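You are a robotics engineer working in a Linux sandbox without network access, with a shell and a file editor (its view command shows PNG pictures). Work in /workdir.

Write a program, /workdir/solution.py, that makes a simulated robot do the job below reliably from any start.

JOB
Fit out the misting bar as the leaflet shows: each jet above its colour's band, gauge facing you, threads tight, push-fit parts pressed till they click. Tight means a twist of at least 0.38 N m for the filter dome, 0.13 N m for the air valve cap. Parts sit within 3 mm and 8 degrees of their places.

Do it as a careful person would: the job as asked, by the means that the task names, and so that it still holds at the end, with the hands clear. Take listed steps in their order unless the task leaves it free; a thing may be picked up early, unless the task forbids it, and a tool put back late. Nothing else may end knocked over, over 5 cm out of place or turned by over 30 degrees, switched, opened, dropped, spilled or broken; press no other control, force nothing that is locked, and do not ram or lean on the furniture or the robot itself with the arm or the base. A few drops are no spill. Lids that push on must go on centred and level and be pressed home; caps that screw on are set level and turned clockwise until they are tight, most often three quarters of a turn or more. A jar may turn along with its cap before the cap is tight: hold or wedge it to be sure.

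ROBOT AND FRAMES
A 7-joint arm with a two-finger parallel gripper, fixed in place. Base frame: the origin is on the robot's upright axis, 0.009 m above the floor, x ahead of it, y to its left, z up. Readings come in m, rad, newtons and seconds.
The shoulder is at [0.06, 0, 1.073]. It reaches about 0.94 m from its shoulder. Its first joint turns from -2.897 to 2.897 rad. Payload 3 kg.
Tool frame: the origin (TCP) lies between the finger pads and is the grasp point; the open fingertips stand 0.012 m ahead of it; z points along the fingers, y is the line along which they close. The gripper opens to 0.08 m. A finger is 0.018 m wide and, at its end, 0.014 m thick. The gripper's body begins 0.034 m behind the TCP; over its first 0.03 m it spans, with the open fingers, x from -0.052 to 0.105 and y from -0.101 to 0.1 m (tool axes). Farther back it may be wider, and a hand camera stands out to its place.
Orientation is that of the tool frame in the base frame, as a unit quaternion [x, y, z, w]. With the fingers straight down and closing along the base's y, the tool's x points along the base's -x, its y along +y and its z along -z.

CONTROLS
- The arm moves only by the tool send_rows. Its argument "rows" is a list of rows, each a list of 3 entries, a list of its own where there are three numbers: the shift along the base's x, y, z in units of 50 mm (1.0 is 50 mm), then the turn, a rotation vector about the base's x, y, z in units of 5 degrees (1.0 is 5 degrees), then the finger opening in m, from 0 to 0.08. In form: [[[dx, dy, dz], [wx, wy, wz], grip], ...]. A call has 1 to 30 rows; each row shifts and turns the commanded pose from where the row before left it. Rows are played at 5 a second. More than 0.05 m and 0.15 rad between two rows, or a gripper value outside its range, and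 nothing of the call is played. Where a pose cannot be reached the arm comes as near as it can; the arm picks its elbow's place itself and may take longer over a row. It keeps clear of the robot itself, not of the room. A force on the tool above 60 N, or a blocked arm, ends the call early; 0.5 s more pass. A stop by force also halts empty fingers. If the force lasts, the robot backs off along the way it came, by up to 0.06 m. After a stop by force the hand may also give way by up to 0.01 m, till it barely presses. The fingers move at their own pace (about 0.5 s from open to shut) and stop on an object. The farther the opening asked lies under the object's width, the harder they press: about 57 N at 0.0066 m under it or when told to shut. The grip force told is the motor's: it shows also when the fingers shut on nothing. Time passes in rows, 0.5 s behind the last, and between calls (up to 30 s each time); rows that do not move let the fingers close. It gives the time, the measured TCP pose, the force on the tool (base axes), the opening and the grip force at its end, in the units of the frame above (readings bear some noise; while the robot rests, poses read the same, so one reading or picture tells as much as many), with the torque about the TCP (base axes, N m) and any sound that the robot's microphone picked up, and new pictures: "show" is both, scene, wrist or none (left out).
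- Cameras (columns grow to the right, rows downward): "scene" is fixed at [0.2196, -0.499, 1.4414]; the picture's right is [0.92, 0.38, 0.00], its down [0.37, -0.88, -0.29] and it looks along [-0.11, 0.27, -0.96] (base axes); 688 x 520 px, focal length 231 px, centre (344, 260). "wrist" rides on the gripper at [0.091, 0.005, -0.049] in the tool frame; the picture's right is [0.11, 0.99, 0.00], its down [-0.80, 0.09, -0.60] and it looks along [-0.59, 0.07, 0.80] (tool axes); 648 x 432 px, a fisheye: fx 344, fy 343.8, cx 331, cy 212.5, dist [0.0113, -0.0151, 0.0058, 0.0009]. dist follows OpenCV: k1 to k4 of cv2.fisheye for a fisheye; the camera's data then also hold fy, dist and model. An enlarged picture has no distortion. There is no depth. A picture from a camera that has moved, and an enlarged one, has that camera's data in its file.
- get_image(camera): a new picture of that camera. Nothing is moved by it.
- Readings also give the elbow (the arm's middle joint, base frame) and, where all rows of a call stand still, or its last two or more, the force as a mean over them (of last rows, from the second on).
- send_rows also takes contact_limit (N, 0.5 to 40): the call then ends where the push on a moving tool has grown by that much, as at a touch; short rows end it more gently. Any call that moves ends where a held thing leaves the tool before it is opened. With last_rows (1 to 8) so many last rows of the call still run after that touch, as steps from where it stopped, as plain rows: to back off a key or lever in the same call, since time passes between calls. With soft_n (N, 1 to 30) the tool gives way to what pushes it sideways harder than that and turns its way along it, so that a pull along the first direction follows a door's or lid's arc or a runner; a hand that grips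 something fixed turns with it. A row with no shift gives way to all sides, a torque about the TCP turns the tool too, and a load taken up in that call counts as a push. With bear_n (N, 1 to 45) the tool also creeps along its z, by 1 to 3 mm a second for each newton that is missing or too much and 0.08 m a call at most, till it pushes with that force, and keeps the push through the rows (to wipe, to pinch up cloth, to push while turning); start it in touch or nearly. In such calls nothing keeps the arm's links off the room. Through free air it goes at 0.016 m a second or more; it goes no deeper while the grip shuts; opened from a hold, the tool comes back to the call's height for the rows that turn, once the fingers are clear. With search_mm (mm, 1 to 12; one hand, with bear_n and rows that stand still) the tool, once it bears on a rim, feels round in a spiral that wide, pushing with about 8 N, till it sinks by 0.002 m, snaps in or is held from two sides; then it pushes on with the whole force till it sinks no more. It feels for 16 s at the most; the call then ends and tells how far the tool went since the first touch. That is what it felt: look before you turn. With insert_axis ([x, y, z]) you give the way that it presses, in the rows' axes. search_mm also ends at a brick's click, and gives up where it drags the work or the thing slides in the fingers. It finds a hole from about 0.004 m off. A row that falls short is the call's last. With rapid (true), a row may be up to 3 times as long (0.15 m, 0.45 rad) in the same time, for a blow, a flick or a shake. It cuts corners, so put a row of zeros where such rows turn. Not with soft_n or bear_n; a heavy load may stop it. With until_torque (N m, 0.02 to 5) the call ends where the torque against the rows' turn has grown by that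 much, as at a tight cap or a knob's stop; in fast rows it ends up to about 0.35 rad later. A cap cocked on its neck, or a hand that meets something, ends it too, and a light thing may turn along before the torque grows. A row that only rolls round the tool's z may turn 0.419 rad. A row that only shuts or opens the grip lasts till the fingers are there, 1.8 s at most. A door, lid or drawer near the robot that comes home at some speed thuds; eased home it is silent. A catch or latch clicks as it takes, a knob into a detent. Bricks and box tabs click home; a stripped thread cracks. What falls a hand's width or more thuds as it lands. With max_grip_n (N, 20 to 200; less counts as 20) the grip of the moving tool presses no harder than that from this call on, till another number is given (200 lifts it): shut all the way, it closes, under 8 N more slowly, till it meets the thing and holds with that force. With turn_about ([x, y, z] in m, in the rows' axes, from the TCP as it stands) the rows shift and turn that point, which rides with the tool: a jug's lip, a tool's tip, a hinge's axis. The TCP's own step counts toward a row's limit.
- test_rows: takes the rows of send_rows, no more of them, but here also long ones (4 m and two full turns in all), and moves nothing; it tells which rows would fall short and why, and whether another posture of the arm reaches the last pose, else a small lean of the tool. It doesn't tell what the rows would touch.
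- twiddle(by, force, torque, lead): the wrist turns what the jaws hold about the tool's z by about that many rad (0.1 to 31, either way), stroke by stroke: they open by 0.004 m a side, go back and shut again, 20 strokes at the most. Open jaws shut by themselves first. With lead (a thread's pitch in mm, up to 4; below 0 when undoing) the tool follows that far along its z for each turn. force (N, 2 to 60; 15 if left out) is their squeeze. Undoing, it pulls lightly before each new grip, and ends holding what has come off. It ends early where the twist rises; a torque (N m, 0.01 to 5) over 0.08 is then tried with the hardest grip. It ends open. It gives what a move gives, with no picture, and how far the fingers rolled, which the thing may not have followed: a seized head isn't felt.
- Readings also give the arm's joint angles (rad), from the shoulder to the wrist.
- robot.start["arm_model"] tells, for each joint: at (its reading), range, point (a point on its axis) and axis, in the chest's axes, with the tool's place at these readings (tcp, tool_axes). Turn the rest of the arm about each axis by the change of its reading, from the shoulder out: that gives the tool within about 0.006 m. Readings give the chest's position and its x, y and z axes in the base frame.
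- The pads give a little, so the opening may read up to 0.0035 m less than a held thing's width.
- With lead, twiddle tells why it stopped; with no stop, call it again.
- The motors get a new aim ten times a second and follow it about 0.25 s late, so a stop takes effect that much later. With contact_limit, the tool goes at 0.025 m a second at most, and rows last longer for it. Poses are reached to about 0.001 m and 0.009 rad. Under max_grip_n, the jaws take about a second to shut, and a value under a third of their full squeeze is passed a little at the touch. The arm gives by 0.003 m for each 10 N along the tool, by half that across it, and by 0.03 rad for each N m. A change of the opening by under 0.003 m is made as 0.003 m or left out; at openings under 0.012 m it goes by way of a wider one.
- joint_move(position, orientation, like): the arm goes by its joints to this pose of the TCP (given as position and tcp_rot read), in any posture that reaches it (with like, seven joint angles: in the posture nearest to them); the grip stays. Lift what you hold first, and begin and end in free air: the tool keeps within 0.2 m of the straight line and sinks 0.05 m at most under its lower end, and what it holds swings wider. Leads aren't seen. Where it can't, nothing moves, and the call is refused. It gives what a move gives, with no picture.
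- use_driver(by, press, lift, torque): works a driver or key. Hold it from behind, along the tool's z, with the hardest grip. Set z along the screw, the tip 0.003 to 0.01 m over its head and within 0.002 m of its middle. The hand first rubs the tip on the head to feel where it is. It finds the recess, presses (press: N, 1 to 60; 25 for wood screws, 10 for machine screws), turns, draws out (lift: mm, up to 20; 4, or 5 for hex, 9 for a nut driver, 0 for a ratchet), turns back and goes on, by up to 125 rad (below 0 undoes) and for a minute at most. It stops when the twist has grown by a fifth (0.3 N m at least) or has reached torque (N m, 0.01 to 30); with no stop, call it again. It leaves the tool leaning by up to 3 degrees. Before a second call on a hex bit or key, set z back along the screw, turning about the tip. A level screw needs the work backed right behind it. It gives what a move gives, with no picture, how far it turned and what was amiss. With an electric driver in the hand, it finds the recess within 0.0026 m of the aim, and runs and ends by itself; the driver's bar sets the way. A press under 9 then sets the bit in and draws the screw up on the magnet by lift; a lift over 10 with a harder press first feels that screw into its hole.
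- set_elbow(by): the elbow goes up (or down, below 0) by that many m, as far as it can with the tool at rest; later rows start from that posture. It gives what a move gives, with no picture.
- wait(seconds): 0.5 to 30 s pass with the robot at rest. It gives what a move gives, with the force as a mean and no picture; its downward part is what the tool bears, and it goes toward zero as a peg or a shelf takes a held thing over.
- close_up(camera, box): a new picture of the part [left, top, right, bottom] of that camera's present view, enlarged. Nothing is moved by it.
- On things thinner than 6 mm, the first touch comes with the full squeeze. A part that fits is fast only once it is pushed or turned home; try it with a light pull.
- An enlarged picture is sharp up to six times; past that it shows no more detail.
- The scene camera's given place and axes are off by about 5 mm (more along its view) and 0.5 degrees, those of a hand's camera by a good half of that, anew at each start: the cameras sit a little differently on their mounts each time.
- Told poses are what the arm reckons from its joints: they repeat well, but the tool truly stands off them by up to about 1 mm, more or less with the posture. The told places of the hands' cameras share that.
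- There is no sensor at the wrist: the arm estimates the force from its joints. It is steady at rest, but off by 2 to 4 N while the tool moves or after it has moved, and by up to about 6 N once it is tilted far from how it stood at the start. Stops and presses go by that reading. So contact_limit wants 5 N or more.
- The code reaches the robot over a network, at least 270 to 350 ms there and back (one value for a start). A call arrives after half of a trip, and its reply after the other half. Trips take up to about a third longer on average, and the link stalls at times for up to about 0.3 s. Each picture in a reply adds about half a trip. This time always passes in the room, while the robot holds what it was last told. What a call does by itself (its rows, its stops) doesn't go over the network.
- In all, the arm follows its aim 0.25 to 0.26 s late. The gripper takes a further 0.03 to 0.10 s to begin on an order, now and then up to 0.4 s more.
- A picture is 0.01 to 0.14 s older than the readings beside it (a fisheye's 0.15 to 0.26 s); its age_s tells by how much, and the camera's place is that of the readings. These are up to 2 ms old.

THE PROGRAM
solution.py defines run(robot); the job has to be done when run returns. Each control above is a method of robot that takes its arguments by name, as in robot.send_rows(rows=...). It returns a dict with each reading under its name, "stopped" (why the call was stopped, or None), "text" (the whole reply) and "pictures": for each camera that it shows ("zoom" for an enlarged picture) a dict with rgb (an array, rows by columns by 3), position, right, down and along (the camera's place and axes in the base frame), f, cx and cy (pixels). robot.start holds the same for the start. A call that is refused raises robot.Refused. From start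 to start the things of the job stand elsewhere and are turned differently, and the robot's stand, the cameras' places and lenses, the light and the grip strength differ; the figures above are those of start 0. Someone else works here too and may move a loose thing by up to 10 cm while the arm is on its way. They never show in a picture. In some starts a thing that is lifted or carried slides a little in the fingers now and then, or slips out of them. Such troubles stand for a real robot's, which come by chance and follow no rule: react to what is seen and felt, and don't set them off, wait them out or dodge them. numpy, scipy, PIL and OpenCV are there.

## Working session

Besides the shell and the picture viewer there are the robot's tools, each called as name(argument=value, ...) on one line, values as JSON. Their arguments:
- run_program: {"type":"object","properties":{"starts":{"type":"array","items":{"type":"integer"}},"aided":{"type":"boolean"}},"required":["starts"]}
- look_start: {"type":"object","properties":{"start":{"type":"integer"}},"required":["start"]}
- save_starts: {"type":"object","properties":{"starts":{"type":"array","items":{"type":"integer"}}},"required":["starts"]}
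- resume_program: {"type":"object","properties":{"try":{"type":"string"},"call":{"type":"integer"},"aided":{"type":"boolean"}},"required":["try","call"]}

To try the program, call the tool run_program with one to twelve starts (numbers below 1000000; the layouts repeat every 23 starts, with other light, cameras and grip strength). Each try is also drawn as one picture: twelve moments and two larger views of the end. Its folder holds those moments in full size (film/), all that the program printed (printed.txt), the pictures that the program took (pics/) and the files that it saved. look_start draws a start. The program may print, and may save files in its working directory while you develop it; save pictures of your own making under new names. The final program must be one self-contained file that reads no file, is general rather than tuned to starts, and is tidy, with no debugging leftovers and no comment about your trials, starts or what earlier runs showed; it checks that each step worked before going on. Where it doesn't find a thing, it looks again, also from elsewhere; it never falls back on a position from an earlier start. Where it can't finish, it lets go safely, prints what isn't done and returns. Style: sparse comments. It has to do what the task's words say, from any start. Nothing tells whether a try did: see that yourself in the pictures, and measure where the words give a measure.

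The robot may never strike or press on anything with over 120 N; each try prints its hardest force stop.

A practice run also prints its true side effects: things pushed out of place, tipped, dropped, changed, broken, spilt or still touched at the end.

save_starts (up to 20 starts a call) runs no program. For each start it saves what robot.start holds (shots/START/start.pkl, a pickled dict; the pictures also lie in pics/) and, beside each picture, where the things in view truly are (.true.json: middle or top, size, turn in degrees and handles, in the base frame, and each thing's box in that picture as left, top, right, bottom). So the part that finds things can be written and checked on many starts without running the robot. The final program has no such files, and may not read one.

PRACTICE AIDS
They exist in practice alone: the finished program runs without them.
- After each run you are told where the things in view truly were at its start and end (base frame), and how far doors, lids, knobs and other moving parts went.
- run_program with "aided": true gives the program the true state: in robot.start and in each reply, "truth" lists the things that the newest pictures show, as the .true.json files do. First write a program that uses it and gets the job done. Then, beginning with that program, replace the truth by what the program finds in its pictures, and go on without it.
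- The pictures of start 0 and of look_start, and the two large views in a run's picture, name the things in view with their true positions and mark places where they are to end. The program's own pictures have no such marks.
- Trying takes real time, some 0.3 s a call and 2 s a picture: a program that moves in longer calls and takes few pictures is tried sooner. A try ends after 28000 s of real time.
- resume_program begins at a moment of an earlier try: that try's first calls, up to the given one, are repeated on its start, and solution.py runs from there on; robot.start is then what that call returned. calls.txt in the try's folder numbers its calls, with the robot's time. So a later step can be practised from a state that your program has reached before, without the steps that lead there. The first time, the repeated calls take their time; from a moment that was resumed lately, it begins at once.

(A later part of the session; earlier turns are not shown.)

View /tmp/a.png

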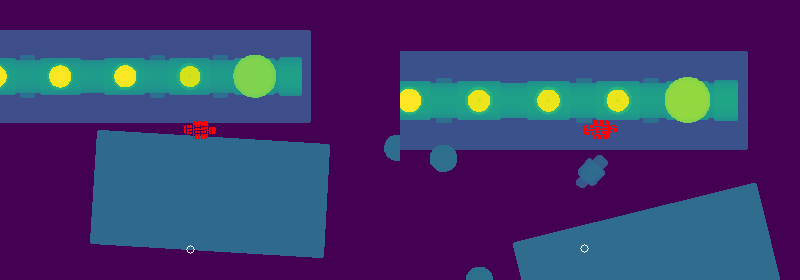

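```bash
cd /workdir; wc -l src/*.py; cat src/h_plan.py
```

```text
    87 src/a_geom.py
    98 src/b_lathe.py
   227 src/c_view.py
    84 src/d_models.py
    89 src/e_bar.py
   440 src/f_bench.py
   199 src/g_arm.py
   326 src/h_plan.py
   558 src/i_job.py
  2108 total
# ---------------------------------------------------------------- planning

SNUG, ROOMY, WIDE = 2, 6, 14
MOST_LEAN = np.radians(54)
FULL_REACH = 0.94
RODS = ("riser", "cartridge")
FINGER_PLAY = {SNUG: 3.5 * MM, ROOMY: 8 * MM, WIDE: 8 * MM}
NUDGES = [turn(v) for v in np.random.default_rng(0).uniform(-1, 1, (20, 3)) * (0.07, 0.07, 0.13)]


@lru_cache(maxsize=256)
def hand_points(opening, first_box=0):
    """Points on the hand (opening in mm), with a margin round all but the fingers."""
    points = []
    for i, (low, high) in list(enumerate(hand_boxes(opening * MM)))[first_box:]:
        margin, step = (0, 3.5 * MM) if i < 6 else (3 * MM, 8 * MM) if i < 12 else (3 * MM, 14 * MM)
        low, high = low - margin, high + margin
        grid = np.stack(np.meshgrid(*[np.linspace(a, b, int((b - a) / step) + 2) for a, b in zip(low, high)]), -1)
        points.append(grid[(np.isclose(grid, low) | np.isclose(grid, high)).any(-1)])
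    return np.concatenate(points)


class Relief:
    """The heights of things over the bench, in cells of a millimetre, widened by each of the margins."""
    CORNER, SIZE = np.array([-0.65, -0.5, 0]), (1000, 1400)
    BALL = unit(np.random.default_rng(0).normal(size=(400, 3)))

    def __init__(self, bench, solids):
        self.frame = bench.bar * Pose(self.CORNER)
        heights = np.zeros(self.SIZE, np.float32)
        for frame, (low, high) in bench.slabs():
            corners = [low, [high[0], low[1], 0], high, [low[0], high[1], 0]]
            cv2.fillConvexPoly(heights, np.int32(self.cells(frame(corners))[::-1]).T.copy(), high[2])
        points = np.concatenate([pose(shape.skin) for shape, pose in solids] + [bench.leaflet_face(2 * MM)])
        np.maximum.at(heights, self.cells(points), np.float32(points[:, 2] - bench.level))
        self.maps = {0: heights}
        for margin in range(1, WIDE + 1):
            heights = cv2.dilate(heights, cv2.getStructuringElement((cv2.MORPH_CROSS, cv2.MORPH_RECT)[margin % 2], (3, 3)))
            if margin in (SNUG, ROOMY, WIDE):
                self.maps[margin] = heights

    def cells(self, points):
        x, y, _ = np.round(self.frame.local(points) / MM).astype(int).T
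        return np.clip(y, 0, self.SIZE[0] - 1), np.clip(x, 0, self.SIZE[1] - 1)

    def lift(self, points, margin):
        """How far the points must rise to be clear; below 0, the room left under them."""
        return float((self.maps[margin][self.cells(points)] + self.frame.p[2] - points[:, 2]).max())

    def hand_lift(self, tool, opening, margin, tips=True):
        return self.lift(tool(hand_points(round(opening / MM), 0 if tips else 2)), margin)

    def arm_lift(self, pivots, axes):
        wrist, elbow = pivots[5], pivots[3]
        middles = [wrist + side * axes[5] + share * (elbow - wrist) for side in (-0.005, 0.04, 0.08) for share in (0, 0.25, 0.5)]
        return self.lift(np.concatenate([middle + 0.056 * self.BALL for middle in middles]), ROOMY)


# A way to grip: the hand's rotation, the height on the part in mm, whether the part can be fitted from that hold,
# and by what share of the jaws' spare travel the hand stands aside, so that one finger sweeps the part in.
Way = namedtuple("Way", "cost R height proper aside", defaults=[0])
Grasp = namedtuple("Grasp", "cost tool hold opening width force")


class Planner:
    """Chooses how to take a part and how to set it down, among the given solids."""

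    def __init__(self, arm, bench, solids):
        self.arm, self.bench, self.relief = arm, bench, Relief(bench, solids)

    def reaches(self, tool):
        q = self.arm.solve(tool)
        return q is not None and self.relief.arm_lift(*self.arm.forward(q)[1:]) < 0

    def comes_down_to(self, tool):
        return self.reaches(tool) and self.arm.solve(tool.shifted(UP * 0.1)) is not None

    def strain(self, tool):
        """Prefers the fingers upright or leaning outward, with the camera on the arm's side."""
        roll, tilt = self.arm.split(tool)
        return 0.12 * abs(roll) + 0.6 * abs(tilt[0]) + max(tilt[1], -0.3 * tilt[1])

    def ways(self, part, pose):
        axis, pitches = pose.axis, np.radians([0, -8, 8, -16, 16, -24, 24, -31, 31, -35, -40, -45, 45])
        length = part.shape.height / self.bench.mm
        height = 0.3 * length if axis[2] < -0.7 else HANDLING[part.kind].grip
        if abs(axis[2]) > 0.7:
            lean = swing(UP * np.sign(axis[2]), axis)
            count = 4 if part.kind == "gauge" else 24
            first = azimuth(pose.R[:, 0] if part.kind == "gauge" else self.bench.bar.R[:, 0])
            ways = [Way(abs(pitch), lean @ hand_down(first + k * 2 * np.pi / count, pitch), height, True)
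                    for k in range(count) for pitch in pitches]
            return ways + [way._replace(cost=-0.5, proper=False) for way in ways if part.kind == "ring" and way.cost == 0]
        makeshift = {"dome": [], "cartridge": [0.5], "riser": [0.5, 0.3, 0.7, 0.9]}.get(part.kind, [height / length])
        ways = []
        for k, pitch, roll in product(range(24), pitches, (0, -0.15, 0.15, -0.33, 0.33, -0.5, 0.5)):
            yaw, square = k * np.pi / 12, k % 12 == 0
            R = turn((axis if square else heading(azimuth(axis) + yaw)) * roll) @ hand_down(azimuth(axis) + yaw, pitch)
            if square and (roll == 0 or part.kind != "gauge"):
                ways.append(Way(2.5 * abs(roll), R, height, True))
                ways += [Way(0.5 + 2.5 * abs(roll), R, share * length, False) for share in makeshift]
            elif abs(roll) < 0.2:
                cost = 0.5 + abs(np.sin(2 * yaw)) + (part.kind != "jet") * abs(np.sin(yaw)) + 4 * abs(roll)
                ways += [Way(cost + 0.2 * i, R, share * length, False) for i, share in enumerate(makeshift)]
        return ways

    def grasp(self, part, pose, way, margins):
        """The grasp made that way, shifted a little if that makes room for it, or None."""
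        handling, mm, (cost, R, height, proper, aside) = HANDLING[part.kind], self.bench.mm, way
        by_faces = part.kind == "gauge" and abs(R[:, 1] @ pose.R[:, 1]) > 0.7
        by_wall = part.kind == "ring" and not proper
        grip, lying = pose(UP * (height + 8 * by_faces) * mm), abs(pose.axis[2]) <= 0.7
        clearance = (-0.8 if by_wall else 0.2 if part.kind == "jet" else 1.2) * MM
        if self.relief.hand_lift(Pose(grip + R[:, 1] * 0.02 * aside, R), 2 * part.shape.radius, margins[-1]) > 0.03:
            return None
        stretches = (6.5 * MM, 0) if norm(grip - self.arm.shoulder) > FULL_REACH - 0.02 else (0,)
        shifts = [EY * RING_WALL * mm, -EY * RING_WALL * mm] if by_wall else [0 * EX, 5.5 * MM * EX, -5.5 * MM * EX]
        for margin, stretch, shift in product(margins, stretches, shifts):
            tool = Pose(grip - heading(self.arm.bearing(grip)) * stretch - R @ (shift + UP * PAD_NOTCH[2]), R)
            x, y, z = tool.local(pose(part.shape.points)).T
            y = y[(np.abs(x) < 0.011) & (z < 0.011) & (np.abs(y) < (0.012 if by_wall else 1))]
            width = np.ptp(y)
            opening = min(width + 2 * FINGER_PLAY[margin], 0.08)
            sweep = aside * (0.08 - opening) / 2
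            opening += 2 * abs(sweep)
            if not proper:
                tool = tool.shifted(R[:, 1] * (y.min() + width / 2 + sweep))
            stroke = np.linspace(opening, width + 0.01 * (part.kind == "ring"), 4 if aside else 2)
            lift = max(max(self.relief.hand_lift(tool, w, margin) for w in stroke) + clearance, 0)
            tool = tool.shifted(UP * lift)
            hold, pinched = (tool.inv() * pose).shifted(EY * sweep), tool.local(grip) + EY * sweep
            x, y, z = pinched - UP * PAD_NOTCH[2]
            points = hold(part.shape.points)
            in_palm = any(((points > low - 2 * MM) & (points < high + 2 * MM)).all(1).any() for low, high in hand_boxes(0)[6:11])
            down = unit(-R[2] * [1, 0, 1])
            shallow = lying * max(6 * MM + pinched @ down - np.abs(down) @ FINGERTIP, 0)
            if (abs(x) > 6 * MM or z > (9 if by_wall else handling.leeway) * MM or width > 0.072 or in_palm
                    or (proper and shallow > MM)):
                continue
            failures = sum(norm(old.p - tool.p) < 0.01 and norm(old.R - R) < 0.3 for old in part.shunned)
            cost += 30 * lift + 100 * abs(shift[0]) + 300 * shallow + (margin == SNUG) + failures
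            if proper or part.kind in RODS:  # the jaws square and centre it as they shut
                hold = hold.turned(swing(hold.axis, hold.axis * [1, 0, 1]), pinched).shifted(-EY * y)
                width = min(width, 2 * part.shape.radius)
            return Grasp(cost, tool, hold, opening, width, handling.force if proper else 20)
        return None

    def grasps(self, part, pose, margins=(ROOMY, SNUG), toll=lambda way: 0):
        """The grasps that the arm can make, the best first; toll adds to their cost."""
        middle = pose(part.shape.middle)
        ways = self.ways(part, pose)
        if part.cornered and abs(pose(part.shape.points)[:, 2].min() - self.bench.support(middle)) < 5 * MM and part.kind != "ring":
            ways += [Way(way.cost + abs(aside), way.R, way.height, False, aside) for way in ways for aside in (-1, -0.5, 0.5, 1)]
        ways = [way._replace(cost=cost) for way in ways if (cost := way.cost + toll(way)) < np.inf]
        if part.cornered and pose is part.pose:
            ways += [way._replace(cost=way.cost + 0.5, R=nudge @ way.R) for way in ways if not way.aside for nudge in NUDGES]
        queue = [(way.cost + self.strain(Pose(middle, way.R)), i, way) for i, way in enumerate(ways)]
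        heapify(queue)
        while queue:
            cost, i, choice = heappop(queue)
            if isinstance(choice, Grasp):
                if self.comes_down_to(choice.tool):
                    yield choice
            elif grasp := self.grasp(part, pose, choice._replace(cost=cost), margins):
                heappush(queue, (grasp.cost, i, grasp))

    def ease(self, part):
        return next((grasp.cost for grasp in self.grasps(part, part.pose)), np.inf)

    def seating(self, slot, hold, width):
        """The best turn of the held part on its seat, as its pose there, or None."""
        def cost(yaw, margin):
            off_face = 0.3 * abs(yaw) + 5 * (yaw != 0)
            return self.strain(seats[yaw] * hold.inv()) + 0.5 * (margin == SNUG) + off_face * (slot.kind == "gauge")

        seats = {yaw: Pose(slot.seat.p, turn(UP * yaw) @ slot.seat.R) for yaw in np.arange(-12, 12) * np.pi / 12}
        drop = {"float": slot.depth / 2, "ring": slot.depth}.get(slot.kind, 0)
        for yaw, margin in sorted(product(seats, (ROOMY, SNUG)), key=lambda way: cost(*way)):
            tool = seats[yaw] * hold.inv()
            hover = tool.shifted(UP * 0.05 + heading(self.arm.bearing(tool.p)) * 0.004)
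            if (self.relief.hand_lift(tool, min(width + 0.012, 0.08), margin, tips=False) < drop
                    and self.reaches(tool) and self.reaches(hover)):
                return seats[yaw]
        return None

    def direct(self, part, pose, slot, margins=(ROOMY, SNUG)):
        """A grasp with which the part can go straight onto its seat, or None."""
        def toll(way):
            lean = angle(-way.R[:, 2], pose.axis) if way.proper or part.kind == "ring" else np.inf
            return lean if lean < MOST_LEAN else np.inf

        def turn_left(grasp):
            seat = self.seating(slot, grasp.hold, grasp.width)
            return round(angle(seat.R[:, 1], slot.seat.R[:, 1]), 1) if seat else np.inf

        grasps, failed = self.grasps(part, pose, margins, toll), []
        if part.kind == "gauge" and pose.axis[2] > 0.7:
            grasps = sorted(islice(grasps, 16), key=turn_left)
        for grasp in grasps:
            if all(angle(grasp.hold.axis, axis) > 0.05 for axis in failed):
                if self.seating(slot, grasp.hold, grasp.width):
                    return grasp
                failed.append(grasp.hold.axis)
        return None

    def free_spots(self, part, near):
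        """Bare places on the bench, the roomy and near ones first."""
        bench, relief = self.bench, self.relief
        room = cv2.distanceTransform(np.uint8(relief.maps[SNUG] < MM), cv2.DIST_L2, 5) * MM
        spots = bench.bar([[x, y, 0] for x in np.arange(-0.36, 0.48, 0.015) for y in np.arange(bench.front + 0.06, 0, 0.015)])
        room = room[relief.cells(spots)]
        cost = (np.linalg.norm(spots - near, axis=1) - 6 * np.minimum(room, part.shape.reach + 0.04)
                + 2 * np.maximum(np.abs(np.linalg.norm((spots - self.arm.shoulder)[:, :2], axis=1) - 0.6) - 0.08, 0))
        chosen = []
        for i in np.argsort(cost):
            if room[i] > part.shape.reach + 0.008 and all(norm(spots[i] - spot) > 0.04 for spot in chosen):
                chosen.append(spots[i])
        return chosen[:16]

    def rests(self, part, tool, hold, width, away=0):
        """Poses in which the part, held like that, can be let go on the bench. One that is upside down is tipped over."""
        pose = tool * hold
        axis = pose.axis
        flip = axis[2] < -0.7 and tool.axis[2] > -0.8
        pitch, fall = (-0.07 if part.kind == "cap" else -0.4, 0.03) if flip else (LYING_PITCH.get(part.kind, 0), 0)
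        if part.kind == "ring" or (abs(axis[2]) > 0.7 and not flip and part.kind not in ("riser", "jet", "gauge")):
            axes = [UP * np.sign(axis[2])]
        else:
            sides = [azimuth(axis)] if abs(axis[2]) <= 0.7 else [azimuth(tool.R[:, 0]) + half for half in (0, np.pi)]
            axes = [unit(heading(side) + UP * pitch) for side in sides]
        turns = [swing(axis, new) @ pose.R for new in axes]
        if abs(axes[0][2]) < 0.7 and part.kind != "gauge":  # a lying part may be rolled till the fingers are level
            turns = [min((R @ turn(UP * roll) for roll in np.arange(-10, 11) * 0.06),
                         key=lambda R: abs((R @ hold.R.T)[2, 1]) + 0.2 * (R @ hold.R.T)[2, 2]) for R in turns]
        turns = [turn(UP * k * np.pi / 6) @ R for R in turns for k in range(12)]
        turns = [R for R in turns if part.kind != "gauge" or abs(R[2, 1]) > 0.9]
        for spot in self.free_spots(part, pose.p + away):
            rests = [Pose(spot - (R @ part.shape.middle) * [1, 1, 0] - UP * (part.shape.points @ R[2]).min(), R) for R in turns]
            for rest in sorted(rests, key=lambda rest: self.strain(rest * hold.inv())):
                lift = self.relief.hand_lift(rest * hold.inv(), min(width + 0.012, 0.08), ROOMY) - 2 * MM
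                if lift < fall:
                    yield rest.shifted(UP * max(lift, 0))

    def way_out(self, part, hold):
        """Where to be rid of the held part: as it would rest if that can be done, else just as it hangs."""
        arm = self.arm
        pose = arm.tool * hold
        for rest in islice(self.rests(part, arm.tool, hold, arm.width), 60):
            if self.comes_down_to(rest * hold.inv()):
                return rest
        points = np.concatenate([hand_points(round(max(arm.width, 0) / MM) + 10), hold(part.shape.points)])
        tools = [Pose(spot, hand_down(arm.bearing(spot))) for spot in self.free_spots(part, pose.p)]
        return min((tool.shifted(UP * self.relief.lift(tool(points), ROOMY)) for tool in tools), key=lambda tool: round(tool.p[2], 3)) * hold

    def detour(self, part, slot, later=None, away=0):
        """A grasp, and a pose to set the part down in, if possible one from which it is easy to fit; or None."""
        later, flip, fallback = later or self, part.pose.axis[2] < -0.7, None
        grasps = self.grasps(part, part.pose, toll=lambda way: 4 * (flip and way.R[2, 2] <= -0.8))
        for grasp, margin in ((grasp, margin) for grasp in islice(grasps, 5) for margin in (WIDE, SNUG)):
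            for rest in islice(self.rests(part, grasp.tool, grasp.hold, grasp.width, away), 80):
                if self.comes_down_to(rest * grasp.hold.inv()):
                    askew = (rest.turned(turn(UP * yaw), rest(part.shape.middle)) for yaw in (-0.2, 0.2, 0))
                    if flip or all(later.direct(part, pose, slot, (margin,)) for pose in askew):
                        return grasp, rest
                    fallback = fallback or (grasp, rest)
        return fallback

    def escapes(self, part):
        """Shifts along the bench that bring the part to more room, the best first."""
        relief, pose = self.relief, part.pose
        points, middle = pose(part.shape.points), pose(part.shape.middle)
        floor = self.bench.support(middle)
        room = cv2.distanceTransform(np.uint8(relief.maps[SNUG] < floor - self.bench.level + 4 * MM), cv2.DIST_L2, 5) * MM

        def snags(shift):
            return np.sum(relief.maps[0][relief.cells(points + shift)] + self.bench.level > points[:, 2] + 2 * MM)

        def gain(shift):
            before, after = np.minimum(room[relief.cells(np.array([middle, middle + shift]))], 0.045)
            rolling = norm(np.cross(shift, pose.axis)) * (part.rolls() and not part.cornered)
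            return after - before - 0.1 * norm(shift) - 2 * max(rolling - 0.01, 0)

        lengths = [0.008, 0.013, 0.02, 0.03, 0.045] + [0.07, 0.1, 0.14] * part.cornered
        shifts = [self.bench.bar.R @ heading(k * np.pi / 12) * length for k in range(24) for length in lengths]
        return [shift for shift in sorted(shifts, key=gain, reverse=True)
                if gain(shift) > 2 * MM and self.bench.support(middle + shift + unit(shift) * 4 * MM) == floor
                and max(snags(shift * u) for u in (0.25, 0.5, 0.75, 1)) <= snags(0) + 2]

    def touches(self, point):
        """Tool poses and openings that have a fingertip on the point, the easiest first."""
        hands, leans = [], [(0, 0)] + [lean for a in (0.15, -0.15, 0.3, -0.3, 0.5, -0.5) for lean in ((a, 0), (0, a))]
        for k, (pitch, roll), gap in product(range(24), leans, (0, 80)):
            R = hand_down(azimuth(self.bench.bar.R[:, 0]) + k * np.pi / 12, pitch) @ turn(EX * roll)
            tips = product([7 * np.sign(pitch)] if pitch else (0, 4, -4, 7, -7), [11 * np.sign(roll)] if roll else (0, 7, -7))
            hands += [(Pose(point - R @ [x, y + np.sign(y) * gap / 2, 12] * MM, R), gap * MM) for x, y in tips if y or not gap]
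        hands.sort(key=lambda hand: self.strain(hand[0]) + 100 * norm((hand[0].p - point)[:2]) + 5 * norm(hand[0].axis[:2]))
        return [hand for hand in hands if self.relief.hand_lift(*hand, SNUG) < -2 * MM]

    def slide(self, part):
        """How a fingertip can push a low part to more room, or draw it there by its top; or None."""
        def behind(tool, opening, way):
            backed = [tool.shifted(-way * back * MM) for back in range(0, 70, 2)]
            return next((tool for tool in backed if alone.hand_lift(tool, opening, SNUG) < 0), None)

        heights = part.pose(part.shape.points)[:, 2]
        if heights.max() > self.bench.level + 0.036:
            return None
        hands = self.touches(np.array([*part.pose(part.shape.middle)[:2], heights.max()]))
        alone = Relief(self.bench, [(part.shape, part.pose)])
        for pushing, shift in product((part.rolls(), not part.rolls()), self.escapes(part)):
            way, depths = unit(shift), (0.65 * np.ptp(heights), 3.8 * MM) if pushing else (0,)
            shift = shift + way * 3 * MM * pushing
            square = [hand for hand in hands if not pushing or np.abs(unit(hand[0].R.T[:2] * [1, 1, 0]) @ way).max() > 0.9]
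            for depth, (tool, opening) in product(depths, square[:80]):
                tool = behind(tool.shifted(-UP * depth), opening, way) if pushing else tool
                path = tool and [tool.shifted(shift * u) for u in np.linspace(0, 1, 6)]
                if (path and all(self.relief.hand_lift(pose, opening, SNUG) < -1.5 * MM for pose in path)
                        and self.reaches(path[0]) and self.reaches(path[-1])):
                    return tool, opening, shift, pushing
        return None

    def next_move(self, part, slot):
        grasp = self.direct(part, part.pose, slot)
        return (grasp, None) if grasp else self.detour(part, slot)
```

```bash
cd /workdir; cat src/i_job.py
```

```text
# ---------------------------------------------------------------- the job

TILES = [(x, -0.17) for x in (0.42, 0.18, -0.06, -0.3)] + [(x, 0.03) for x in (-0.3, -0.06, 0.18, 0.42)]
ATTEMPTS = 12
TIGHT = {"cap": 0.35, "dome": 0.8}
HARDEST_PRESS = 53
SEATED = 2.5 * MM


class Job:
    def __init__(self, robot):
        self.arm = Arm(robot)
        self.troubles = (Setback, robot.Refused)
        self.bench = self.held = self.hold = self.span = None
        self.slots = []

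    # ---- getting about

    def planner(self, *but):
        return Planner(self.arm, self.bench, self.bench.solids(*but))

    def travel(self, goal, opening=None):
        """Goes up, across and down, just high enough to pass over everything."""
        def clear(pose):
            return pose.p[2] + relief.lift(pose(points), WIDE) + 0.018

        def cross():
            path = [arm.aim] + arm.between(arm.aim, goal)
            level = max(map(clear, path))
            path = [pose.shifted(UP * max(level - pose.p[2], 0)) for pose in path]
            if opening is not None:
                if level > arm.aim.p[2] + 0.012:
                    arm.go(path[0])
                arm.opening = opening
            arm.go(path[0], *path, path[-1], goal, stride=0.035 if not self.held else 0.008 if self.held.kind == "ring" else 0.018)

        arm, relief = self.arm, self.planner().relief
        points = hand_points(round(max(arm.width, 0) / MM))
        if self.held:
            points = np.concatenate([points, self.hold(self.held.shape.points)])
        elif opening is not None:
            points = np.concatenate([points, hand_points(round(opening / MM))])
        try:
            cross()
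        except OutOfReach:
            arm.ease_wrist(clear)
            arm.raise_elbow()
            cross()
        if goal.axis[2] < -0.9 and not self.held:
            arm.raise_elbow()

    def withdraw(self):
        """Takes the hand up and back, clear of everything."""
        bearing = self.arm.bearing(self.bench.bar.p)
        place = self.arm.shoulder * [1, 1, 0] + heading(bearing) * 0.48 + UP * (self.bench.level + 0.33)
        self.travel(Pose(place, hand_down(bearing)))

    def viewpoint(self, point, distance, roll, pitch):
        arm, planner = self.arm, self.planner()
        tools = (arm.aimed_at(point, hand_down(arm.bearing(point) + roll, pitch), distance, 0.1)
                 for pitch in np.arange(pitch, 0.8, 0.1))
        return next((tool for tool in tools if planner.relief.hand_lift(tool, 0.08, WIDE) < -0.02 and planner.reaches(tool)), None)

    def look_at(self, point, distance, radius, roll=0.0, pitch=-0.5):
        tool = self.viewpoint(point, distance, roll, pitch)
        if not tool:
            return []
        self.travel(tool, 0.08)
        return [self.arm.close_up(point, radius)]

    def share_seen(self, part, tool):
        return Match(self.arm.camera(tool), part.shape, part.pose, MM, self.bench.around(part, part.pose.p)).share

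    # ---- finding things

    def spot(self):
        """Brings the hand over the bar, and returns roughly where that is."""
        arm = self.arm
        best = max(spot_bar(arm.overview()), spot_bar(arm.picture()), key=lambda b: b[0])
        for roll in (0.8, -0.8):
            if best[0] < 0.22:
                arm.go(*arm.between(arm.aim, Pose(arm.aim.p, hand_down(arm.bearing(arm.aim.p) + roll))))
                best = max(best, spot_bar(arm.picture()), key=lambda b: b[0])
        if best[1] is None:
            raise Setback("the misting bar is not in sight")
        goal = arm.aimed_at(best[1]([0.06, 0, 0.03]), hand_down(azimuth(best[1].R[:, 1]), -0.1), 0.36, 0.15)
        arm.go(*arm.between(arm.aim, goal))
        return spot_bar(arm.picture())[1] or best[1]

    def find_bar(self):
        """Measures the bar from several sides, which also tells how the camera sits on the hand."""
        arm = self.arm
        arm.grip(0)
        notch = arm.close_up(arm.tool(UP * 3 * MM), 0.018)
        arm.opening = 0.08
        rough = self.spot()
        sightings = [s for x in (-0.03, 0.16) for s in sight_ports(arm.close_up(rough([x, 0, 0.05]), 0.14), rough, 1.0, 0.026)]
        if len(sightings) < 4:
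            raise Setback("the ports of the misting bar are not in sight")
        bar, scale, arm.mount, _ = solve_bar(sightings, rough)
        views = []
        for x, yaw, pitch, ahead in ((0.03, 0, -0.15, 0), (0.1, 1.3, 0, 0), (0.1, -1.3, 0, 0), (0.16, 0, 0.5, 0.35)):
            point = bar([x, 0, PORT_TOP * MM])
            tool = arm.aimed_at(point, hand_down(azimuth(bar.R[:, 1]) + yaw, pitch), 0.195, ahead)
            tool.p[2] = max(tool.p[2], bar.p[2] + 0.15)
            if arm.solve(tool) is not None:
                arm.go(*arm.between(arm.aim, tool))
                views.append(arm.close_up(point, 0.06))
                sightings += sight_ports(views[-1], bar, scale, 0.02)
                bar, scale, arm.mount, _ = solve_bar(sightings, rough)
        notch.remount(arm.mount)
        bar, scale, arm.mount, misses = solve_bar(sightings + sight_notch(notch), rough)
        if (misses < MM).sum() < 8 or not views:
            raise Setback("the misting bar could not be measured")
        self.bench = Bench(bar, scale, views)
        self.slots = self.bench.slots()

    def tour(self, roll=0.0):
        return [view for x, y in TILES for view in self.look_at(self.bench.bar([x, y, 0]), 0.42, 0.2, roll)]

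    def survey(self):
        bench, views = self.bench, self.tour()
        bench.map_top(views)
        bench.search(views)
        if not all(part.pose for part in bench.parts):
            bench.search(self.tour(0.8))
        bench.map_holders(views)

    def seek(self, part, slot):
        """Looks for a part that is not where it was: in its slot, where it was, then all over the bench."""
        bench, gauge = self.bench, part.kind == "gauge"
        if part.offered:
            seats = [slot.seat * Pose(R=turn(UP * k * np.pi / 12)) for k in range(12 if gauge else 1)]
            views = [view for roll in (0, -1.2)[:1 + gauge]
                     for view in self.look_at(slot.seat(part.shape.middle), 0.22, part.shape.reach + 0.016, roll, 0)]
            part.pose = next(filter(None, (bench.in_mouth(view, part, *seats) for view in views)), None)
            if part.pose and gauge:
                bench.find_dial(views, part)
        for roll in 0.04 * part.setbacks + np.array([0, -0.9, 0.9]):
            if part.last is not None and not part.pose:
                bench.search(self.look_at(np.array([*part.last[:2], bench.level]), 0.33, 0.15, roll))
            if not part.pose:
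                bench.review(self.tour(roll))
        if not part.pose:
            part.setbacks += 3
            bench.refuted.clear()
            raise Setback(f"the {part.name} is not to be found")

    def sight(self, part, slot=None):
        """A close look at a part that should be about where it was left, or in that slot."""
        bench, pose = self.bench, part.pose
        seat = slot and Pose(slot.seat.p, swing(pose.axis, UP) @ pose.R)
        part.last = (seat or pose)(part.shape.middle)
        view = self.arm.close_up(part.last, part.shape.reach + 0.016)
        part.pose = (seat and bench.in_mouth(view, part, seat)) or bench.confirm(view, part, pose)
        if not part.pose:
            bench.refuted.append((part.kind, part.last))
            raise Setback(f"the {part.name} is not where it was expected")
        if part.kind == "gauge":
            bench.find_dial([view], part)

    def inspect(self, part):
        """Goes to where the part shows well, and takes a close look."""
        middle, first = part.pose(part.shape.middle), 0.3 * (part.setbacks % 3 - 1)
        tools = [tool for roll in (0, 0.9, -0.9, 2.2, 3.1) if (tool := self.viewpoint(middle, 0.24, first + roll, -0.1))]
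        if tools:
            self.travel(max(tools, key=lambda tool: min(self.share_seen(part, tool), 0.8)), 0.08)
            self.sight(part)

    # ---- handling

    def take(self, part, choose):
        """Grips the part as choose(planner) says, and returns the rest of what that says."""
        arm, looked = self.arm, False
        for _ in range(4):
            plan = choose(self.planner(part))
            if not plan:
                self.inspect(part)
                raise Setback(f"there is no room to grip the {part.name}")
            grasp, rest = plan
            hover = grasp.tool.shifted(UP * (0.03 + 0.6 * part.shape.reach))
            if looked and norm(rotvec(hover.R @ arm.tool.R.T)) < 0.35 and norm(hover.p - arm.tool.p) < 0.025:
                break
            if looked or self.share_seen(part, hover) > 0.45:
                part.shunned.append(grasp.tool)
                self.travel(hover, max(grasp.opening, 0.045))
                part.shunned.pop()
                if self.share_seen(part, hover) > 0.45:
                    self.sight(part)
            else:
                self.inspect(part)
            looked = True
        part.shunned.append(grasp.tool)
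        self.close_on(part, grasp.tool, grasp.opening, grasp.width, grasp.force)
        part.shunned.clear()
        self.held, self.hold, self.span = part, grasp.hold, arm.width
        part.pose, part.handled, part.cornered, part.efforts, arm.slipped_at = None, True, False, 0, None
        if arm.move(arm.aim.shifted(UP * 0.024), stride=0.003 if part.kind == "ring" else 0.005, contact_limit=40):
            raise Setback(f"the {part.name} does not come up")
        if part.kind == "ring" or arm.slipped_at is not None:
            self.check_hold()
        return rest

    def close_on(self, part, tool, opening, width, force):
        arm = self.arm
        self.descend(tool, opening)
        if part.kind == "ring" and width > part.shape.radius:
            return self.pinch_lightly(2 * part.shape.radius)
        if not 0.3 * width < arm.grip(0, force) < width + 0.008:
            raise Setback(f"the fingers did not get the {part.name}")

    def descend(self, tool, opening):
        arm = self.arm
        arm.opening = opening
        arm.go(tool.shifted(UP * max(arm.aim.p[2] - tool.p[2] - 0.012, 0.01)))
        slowing = [tool.shifted(UP * height * MM) for height in (4, 2, 1, 0)]
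        if arm.move(*slowing, stride=0.005, contact_limit=9) and arm.tool.p[2] > tool.p[2] + 2 * MM:
            raise Setback("the fingers met something on their way down")

    def pinch_lightly(self, width):
        """A ring squeezed with more than a touch buckles and springs out. The jaws go by whole millimetres,
        so the hand turns between tries till it finds a diameter that suits them."""
        arm, tool, aim = self.arm, self.arm.aim, round(width / MM)
        for k in range(40):
            arm.grip(width + 5 * MM)
            arm.move(tool * Pose(R=turn(UP * 0.22 * np.sin(0.45 * (k // 2)))))
            arm.grip(aim * MM)
            squeeze = arm.mean_squeeze() if 0.25 < arm.squeeze < 2 else arm.squeeze
            if 0.55 - 0.006 * k < squeeze < 1 + 0.02 * k:
                return
            aim += 1 if squeeze > 1 else -1
        raise Setback("the fingers did not get the ring")

    def slide(self, part):
        """Slides a low part out of a corner with a fingertip; tells whether that was possible."""
        arm = self.arm
        self.inspect(part)
        plan = self.planner(part).slide(part)
        if not plan:
            return False
        tool, opening, shift, pushing = plan
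        self.travel(tool.shifted(UP * 0.04), opening)
        if pushing:
            self.descend(tool, opening)
        else:
            arm.move(tool.shifted(-UP * 5 * MM), stride=0.002, contact_limit=6)
            for _ in range(5):
                if arm.force[2] < 7:
                    arm.move(arm.aim.shifted(-UP * 2 * MM))
        arm.move(arm.aim.shifted(shift), stride=0.003, contact_limit=8 if pushing else 20)
        part.pose = part.pose.shifted((arm.tool.p - tool.p) * [1, 1, 0])
        arm.go(arm.aim.shifted(UP * 0.045), stride=0.012)
        self.inspect(part)
        return True

    def make_room(self, part):
        """Frees a part that can't be gripped, by moving a neighbour or by sliding it."""
        self.inspect(part)
        if self.planner(part).ease(part) < np.inf:
            return
        near = [p for p in self.bench.parts if p.pose and p is not part and not p.fitted and p.kind != "ring"]
        for other in sorted(near, key=lambda p: norm(p.pose.p - part.pose.p))[:3]:
            if self.planner(part, other).ease(part) < np.inf and self.planner(other).ease(other) < np.inf:
                return self.move_away(other, 0.25 * unit((other.pose.p - part.pose.p) * [1, 1, 0]))
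        if not self.slide(part):
            part.cornered = True
            raise Setback(f"there is no room to grip the {part.name}")

    def move_away(self, part, away=0):
        slot, later = self.future(part)
        self.set_down(self.take(part, lambda planner: planner.detour(part, slot, later, away)))

    def check_hold(self):
        """Looks how the part sits in the fingers."""
        arm, part = self.arm, self.held
        pose, found = arm.tool * self.hold, None
        if arm.width > self.span / 4:
            found = self.bench.in_fingers(arm.close_up(pose(part.shape.middle), part.shape.reach + 0.01), part, pose, arm.squeeze < 5)
        if found:
            self.hold = arm.tool.inv() * found
        elif arm.width > self.span / 4 and arm.squeeze > 5:
            raise Setback(f"the {part.name} sits askew in the fingers")
        else:
            self.write_off()
            raise Setback(f"the {part.name} has slipped out of the fingers")

    def write_off(self):
        arm = self.arm
        self.held.last, self.held = arm.tool.p if arm.slipped_at is None else arm.slipped_at, None

    def let_go(self):
        arm = self.arm
        arm.grip(arm.width + 0.01)
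        if self.held:
            self.held.pose, self.held = arm.tool * self.hold, None
        arm.go(arm.aim.shifted(UP * 0.045), stride=0.012)

    def set_down(self, rest, look=True):
        arm, part = self.arm, self.held
        tool = rest * self.hold.inv()
        self.travel(tool.shifted(UP * 0.02))
        if look:
            self.check_hold()
        arm.move(tool, stride=0.003, contact_limit=7)
        self.let_go()
        part.pose = rest

    def sight_mouth(self, slot):
        """How far the mouth lies off its expected place, as the hand's camera has it now."""
        arm, (shape, pose) = self.arm, slot.host
        view = arm.close_up(slot.mouth - UP * 5 * MM, shape.radius + 0.012)
        others = [(s, p) for s, p in self.bench.solids() if norm(p.p - slot.mouth) < 0.1 and s is not shape]
        others.append((self.held.shape, arm.tool * self.hold))
        found = fit([view], shape, pose, [1.2 * MM, 1.2 * MM, 0.5 * MM, 1e-4, 1e-4, 1e-4], others, (3 * MM,) + FINE)
        return found.p - pose.p

    def insert(self, slot):
        """Carries the held part to its place and lowers it in."""
        arm, planner, fixing, tries = self.arm, self.planner(), HANDLING[slot.kind].fixing, 0
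        above = UP * (slot.depth + 0.007 + (50 * self.bench.mm if slot.kind == "dome" else 0))
        for _ in range(8):
            seat = planner.seating(slot, self.hold, arm.width)
            if not seat or tries == 3:
                break
            hover = seat.shifted(above) * self.hold.inv()
            if norm(rotvec(hover.R @ arm.tool.R.T)) < 0.4 and norm((hover.p - arm.tool.p)[:2]) < 0.02:
                arm.go(arm.aim.shifted(UP * max(hover.p[2] - arm.aim.p[2], 0)), hover, stride=0.01)
            else:
                self.travel(hover)
            self.check_hold()
            if angle((arm.tool * self.hold).axis, UP) > 0.12:
                continue
            tries, self.held.offered = tries + 1, True
            home = seat.shifted(self.sight_mouth(slot)) * self.hold.inv()
            short = self.stop_short(slot, home, planner)
            rests_at = {"thread": slot.depth - 1.2 * MM * (1 + (slot.kind == "cap")), "click": max(3 * MM, short + MM),
                        "loose": short + 1.5 * MM}[fixing]
            arm.go(home.shifted(above - UP * 3 * MM))
            self.lower(home.shifted(UP * short), home.p[2] + rests_at)
            if arm.tool.p[2] < home.p[2] + rests_at + (2.5 if fixing == "thread" else 1) * MM:
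                return
        raise Setback(f"the {slot.name} does not go into its place")

    def stop_short(self, slot, home, planner):
        if HANDLING[slot.kind].fixing == "loose":
            return max(planner.relief.hand_lift(home, self.arm.width + 2 * MM, SNUG) + 0.5 * MM, 0)
        return 3 * MM if slot.kind == "gauge" else 0

    def lower(self, lowest, height):
        """Lowers the held part; if the tool stops above that height, rubs the part round on the rim till it sinks."""
        arm, twist = self.arm, 0.22 * (self.held.kind == "cartridge")
        arm.move(lowest, stride=0.003, contact_limit=8)
        caught = np.inf
        while height < arm.tool.p[2] < caught - 1.2 * MM:
            caught = arm.tool.p[2]
            pressed = Pose([*lowest.p[:2], caught - 2.5 * MM], lowest.R)
            for k in range(24):
                rubbed = pressed.turned(turn(UP * twist * np.sin(0.7 * k)), (pressed * self.hold).p)
                arm.move(rubbed.shifted(heading(k * np.pi / 3) * (1.7 + 0.1 * k) * MM))
                if arm.tool.p[2] < caught - 1.3 * MM:
                    lowest = Pose([*arm.tool.p[:2], lowest.p[2]], rubbed.R)
                    break
            arm.move(Pose([*lowest.p[:2], arm.tool.p[2]], lowest.R))
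            arm.move(lowest, stride=0.003, contact_limit=10)

    def press_home(self):
        """Presses the held part down, harder step by step, till it clicks."""
        arm = self.arm
        way = -UP - 0.18 * heading(arm.bearing(arm.tool.p))  # a loaded arm gives outward as well as upward
        lowest = arm.tool.p[2] - 6 * MM
        for _ in range(20):
            if arm.clicked or norm(arm.force) > HARDEST_PRESS or arm.tool.p[2] < lowest:
                break
            firm = {"max_grip_n": 200} if self.held.kind == "jet" and norm(arm.force) > 20 else {}
            if arm.move(arm.aim.shifted(way * (5 if norm(arm.force) < 38 else 2) * MM), stride=0.0025, **firm):
                break
        arm.move(arm.tool, stride=0.005)
        return arm.clicked

    def settle_ring(self, ring, slot):
        """Centres a ring that hangs on the rim of the neck between the fingers, and slides it down with their tips."""
        arm, planner, width = self.arm, self.planner(ring), 2 * ring.shape.radius
        tools = [Pose(slot.seat.p + UP * 13 * MM, hand_down(arm.bearing(slot.mouth) + k * np.pi / 12)) for k in range(-6, 7)]
        tools = [tool for tool in tools if planner.relief.hand_lift(tool, 0.08, ROOMY) < 0 and planner.reaches(tool)]
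        if not tools:
            raise Setback("there is no room to centre the ring")
        off = ring.pose.p - slot.seat.p + 0.01 * ring.pose.axis
        for side in (np.cross(off, UP), off):
            tool = max(tools, key=lambda tool: abs(tool.R[:, 1] @ side))
            self.travel(tool.shifted(UP * 0.04), 0.08)
            self.descend(tool, 0.08)
            for spare in (8, 4.5, 1):
                arm.grip(width + spare * MM)
            if side is off and ring.pose.axis[2] < 0.99:  # it is wedged askew, so one pad eases its low side up
                inward = tool.shifted(-unit(ring.pose.axis * [1, 1, 0]) * 3.5 * MM)
                for pose in (inward, inward.shifted(UP * 7 * MM), tool.shifted(UP * 7 * MM)):
                    arm.move(pose, stride=0.002)
            self.let_go()
        arm.grip(46 * self.bench.mm)
        arm.move(tool.shifted(UP * ring.shape.height), stride=0.004, contact_limit=6)
        self.let_go()

    def screw(self, part, slot):
        arm = self.arm
        grip, bearing = part.pose.p + UP * (HANDLING[part.kind].grip * self.bench.mm + PAD_NOTCH[2]), arm.bearing(slot.mouth)
        leans = (Pose(grip, hand_down(bearing, pitch)) for pitch in np.arange(0, 0.2, 0.01))
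        tool = next((tool for tool in leans if arm.solve(tool.shifted(heading(bearing) * 4 * MM)) is not None), None)
        if not tool:
            raise Setback(f"the {part.name} is too far off to be turned")
        width = 2 * part.shape.radius
        self.travel(tool.shifted(UP * 0.05), width + 0.014)
        self.close_on(part, tool, width + 0.014, width, HANDLING[part.kind].force)
        stopped = arm.twiddle(by=20, force=35, lead=2.5, torque=TIGHT[part.kind])
        self.let_go()
        return "torque" in (stopped or "")

    def advance(self, part, slot):
        """Takes the part one step toward its place."""
        arm, fixing = self.arm, HANDLING[part.kind].fixing
        if not part.pose:
            self.seek(part, slot)
        fast = fixing == "loose"
        if fixing == "thread" and slot.rise(part.pose) < np.inf:
            if part.efforts and slot.rise(part.pose) > 2 * SEATED:  # the thread has not taken
                part.setbacks += 3
                return self.move_away(part)
            fast = self.screw(part, slot)
            part.efforts += 1
        elif fixing == "loose" and slot.rise(part.pose) < SEATED:
            part.fitted = True
            return
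        elif part.kind == "ring" and norm(part.pose.p - slot.mouth) < 0.011 and part.efforts < 4:
            part.efforts += 1
            self.settle_ring(part, slot)
        elif self.planner(part).ease(part) == np.inf:
            return self.make_room(part)
        else:
            rest = self.take(part, lambda planner: planner.next_move(part, slot))
            if rest:
                return self.set_down(rest)
            arm.clicked = False
            self.insert(slot)
            facing = part.kind != "gauge" or angle((arm.tool * self.hold).R[:, 1], slot.seat.R[:, 1]) < 0.06
            if fixing == "click" and facing:
                fast = self.press_home()
                if not fast:
                    self.check_hold()
                    if norm(((arm.tool * self.hold).p - slot.mouth)[:2]) > 7 * MM:
                        raise Setback(f"the {part.name} has missed its place")
            self.let_go()
        self.sight(part, slot)
        if fast and slot.rise(part.pose) == np.inf:
            self.inspect(part)
        if fast and part.kind == "gauge":
            self.bench.find_dial(self.look_at(part.pose(GAUGE_CENTRE * MM), 0.22, 0.05, pitch=0.1), part)
            fast = angle(part.pose.R[:, 1], slot.seat.R[:, 1]) < np.radians(6)
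        part.fitted = fast and slot.rise(part.pose) < SEATED

    def recover(self):
        """Gets the hand free and empty again after a setback."""
        arm = self.arm
        if self.held and arm.width < self.span / 4:
            self.write_off()
        part = self.held
        arm.move(arm.tool, stride=0.005)
        if not part:
            arm.grip(arm.width + 0.01 * (arm.squeeze > 0.5))
        if arm.tool.p[2] < self.bench.level + 0.22 and arm.move(arm.aim.shifted(UP * 0.032), stride=0.005, contact_limit=20):
            arm.move(arm.tool, stride=0.005)
            return self.let_go()
        if part:
            self.set_down(self.planner().way_out(part, self.hold), look=False)

    def future(self, part):
        """The part's slot, and a planner for the time when the slots before that are filled."""
        index = max(i for i, slot in enumerate(self.slots) if slot.name == part.name)
        earlier = self.slots[:index]
        gone = [p for p in self.bench.parts if p.name != part.name and any(slot.name == p.name for slot in earlier)]
        seated = [(self.bench.shapes[slot.kind], slot.seat.shifted(UP * 5 * MM)) for slot in earlier]
        return self.slots[index], Planner(self.arm, self.bench, self.bench.solids(part, *gone) + seated)

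    def move_out(self, turn_of):
        """Moves out the parts that would be boxed in by the time of their turn."""
        for part in self.bench.parts:
            for _ in range(5):
                if part.fitted or not part.pose or part.name == turn_of.name or part.pose is part.safe_at:
                    break
                slot, later = self.future(part)
                then = np.inf if part.cornered else later.ease(part)
                if then < 1.2:
                    part.safe_at = part.pose
                elif self.planner(part).ease(part) < then - 0.4:
                    self.attempt(lambda: self.move_away(part))
                elif then == np.inf and self.planner(part).slide(part):
                    self.attempt(lambda: self.slide(part))
                elif then < np.inf or part.cornered:
                    break
                else:
                    part.cornered = True
                if not part.pose and not self.held:
                    self.attempt(lambda: self.seek(part, slot))

    def attempt(self, step):
        """Tells whether the step went through; if it didn't, the hand is got free and empty."""
        for count, action in enumerate([step] + [self.recover] * 3):
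            try:
                action()
                return count == 0
            except self.troubles as trouble:
                print(trouble)
        return False

    def fill(self, slot):
        def effort(part):
            return part.setbacks + (min(self.planner(part).ease(part), 4) + norm(part.pose.p - slot.seat.p) if part.pose else 5)

        self.move_out(slot)
        spare = [part for part in self.bench.parts if part.name == slot.name and not part.fitted]
        part = spare[0]
        for _ in range(2 * ATTEMPTS):
            place = part.pose.p if part.pose else part.last
            if spare[1:] and (place is None or norm((place - slot.mouth)[:2]) > 0.02 or part.setbacks > 3):
                part = min(spare, key=effort)
            if part.setbacks > ATTEMPTS or self.held:
                break
            if not self.attempt(lambda: self.advance(part, slot)):
                part.setbacks += 1
                if part.setbacks % 3 == 0 and not self.held:
                    self.attempt(lambda: self.bench.review(self.tour()))
            if part.fitted:
                return True
        return False

    def do(self):
        """Fills the slots in their order; returns the names of those that are left."""
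        for tries_left in (2, 1, 0):
            try:
                self.find_bar()
                self.survey()
                break
            except self.troubles as trouble:
                print(trouble)
                if not tries_left:
                    return ["every part"]
        left = []
        for slot in self.slots:
            blocked = self.held or any(norm((slot.mouth - empty.mouth)[:2]) < 0.01 for empty in left)
            if blocked or not self.fill(slot):
                left.append(slot)
        if self.held:
            self.attempt(self.recover)
        self.attempt(self.withdraw)
        return [slot.name for slot in left]


def run(robot):
    left = Job(robot).do()
    print("Not fitted: " + ", ".join(left) if left else "The misting bar is fitted out.")
```

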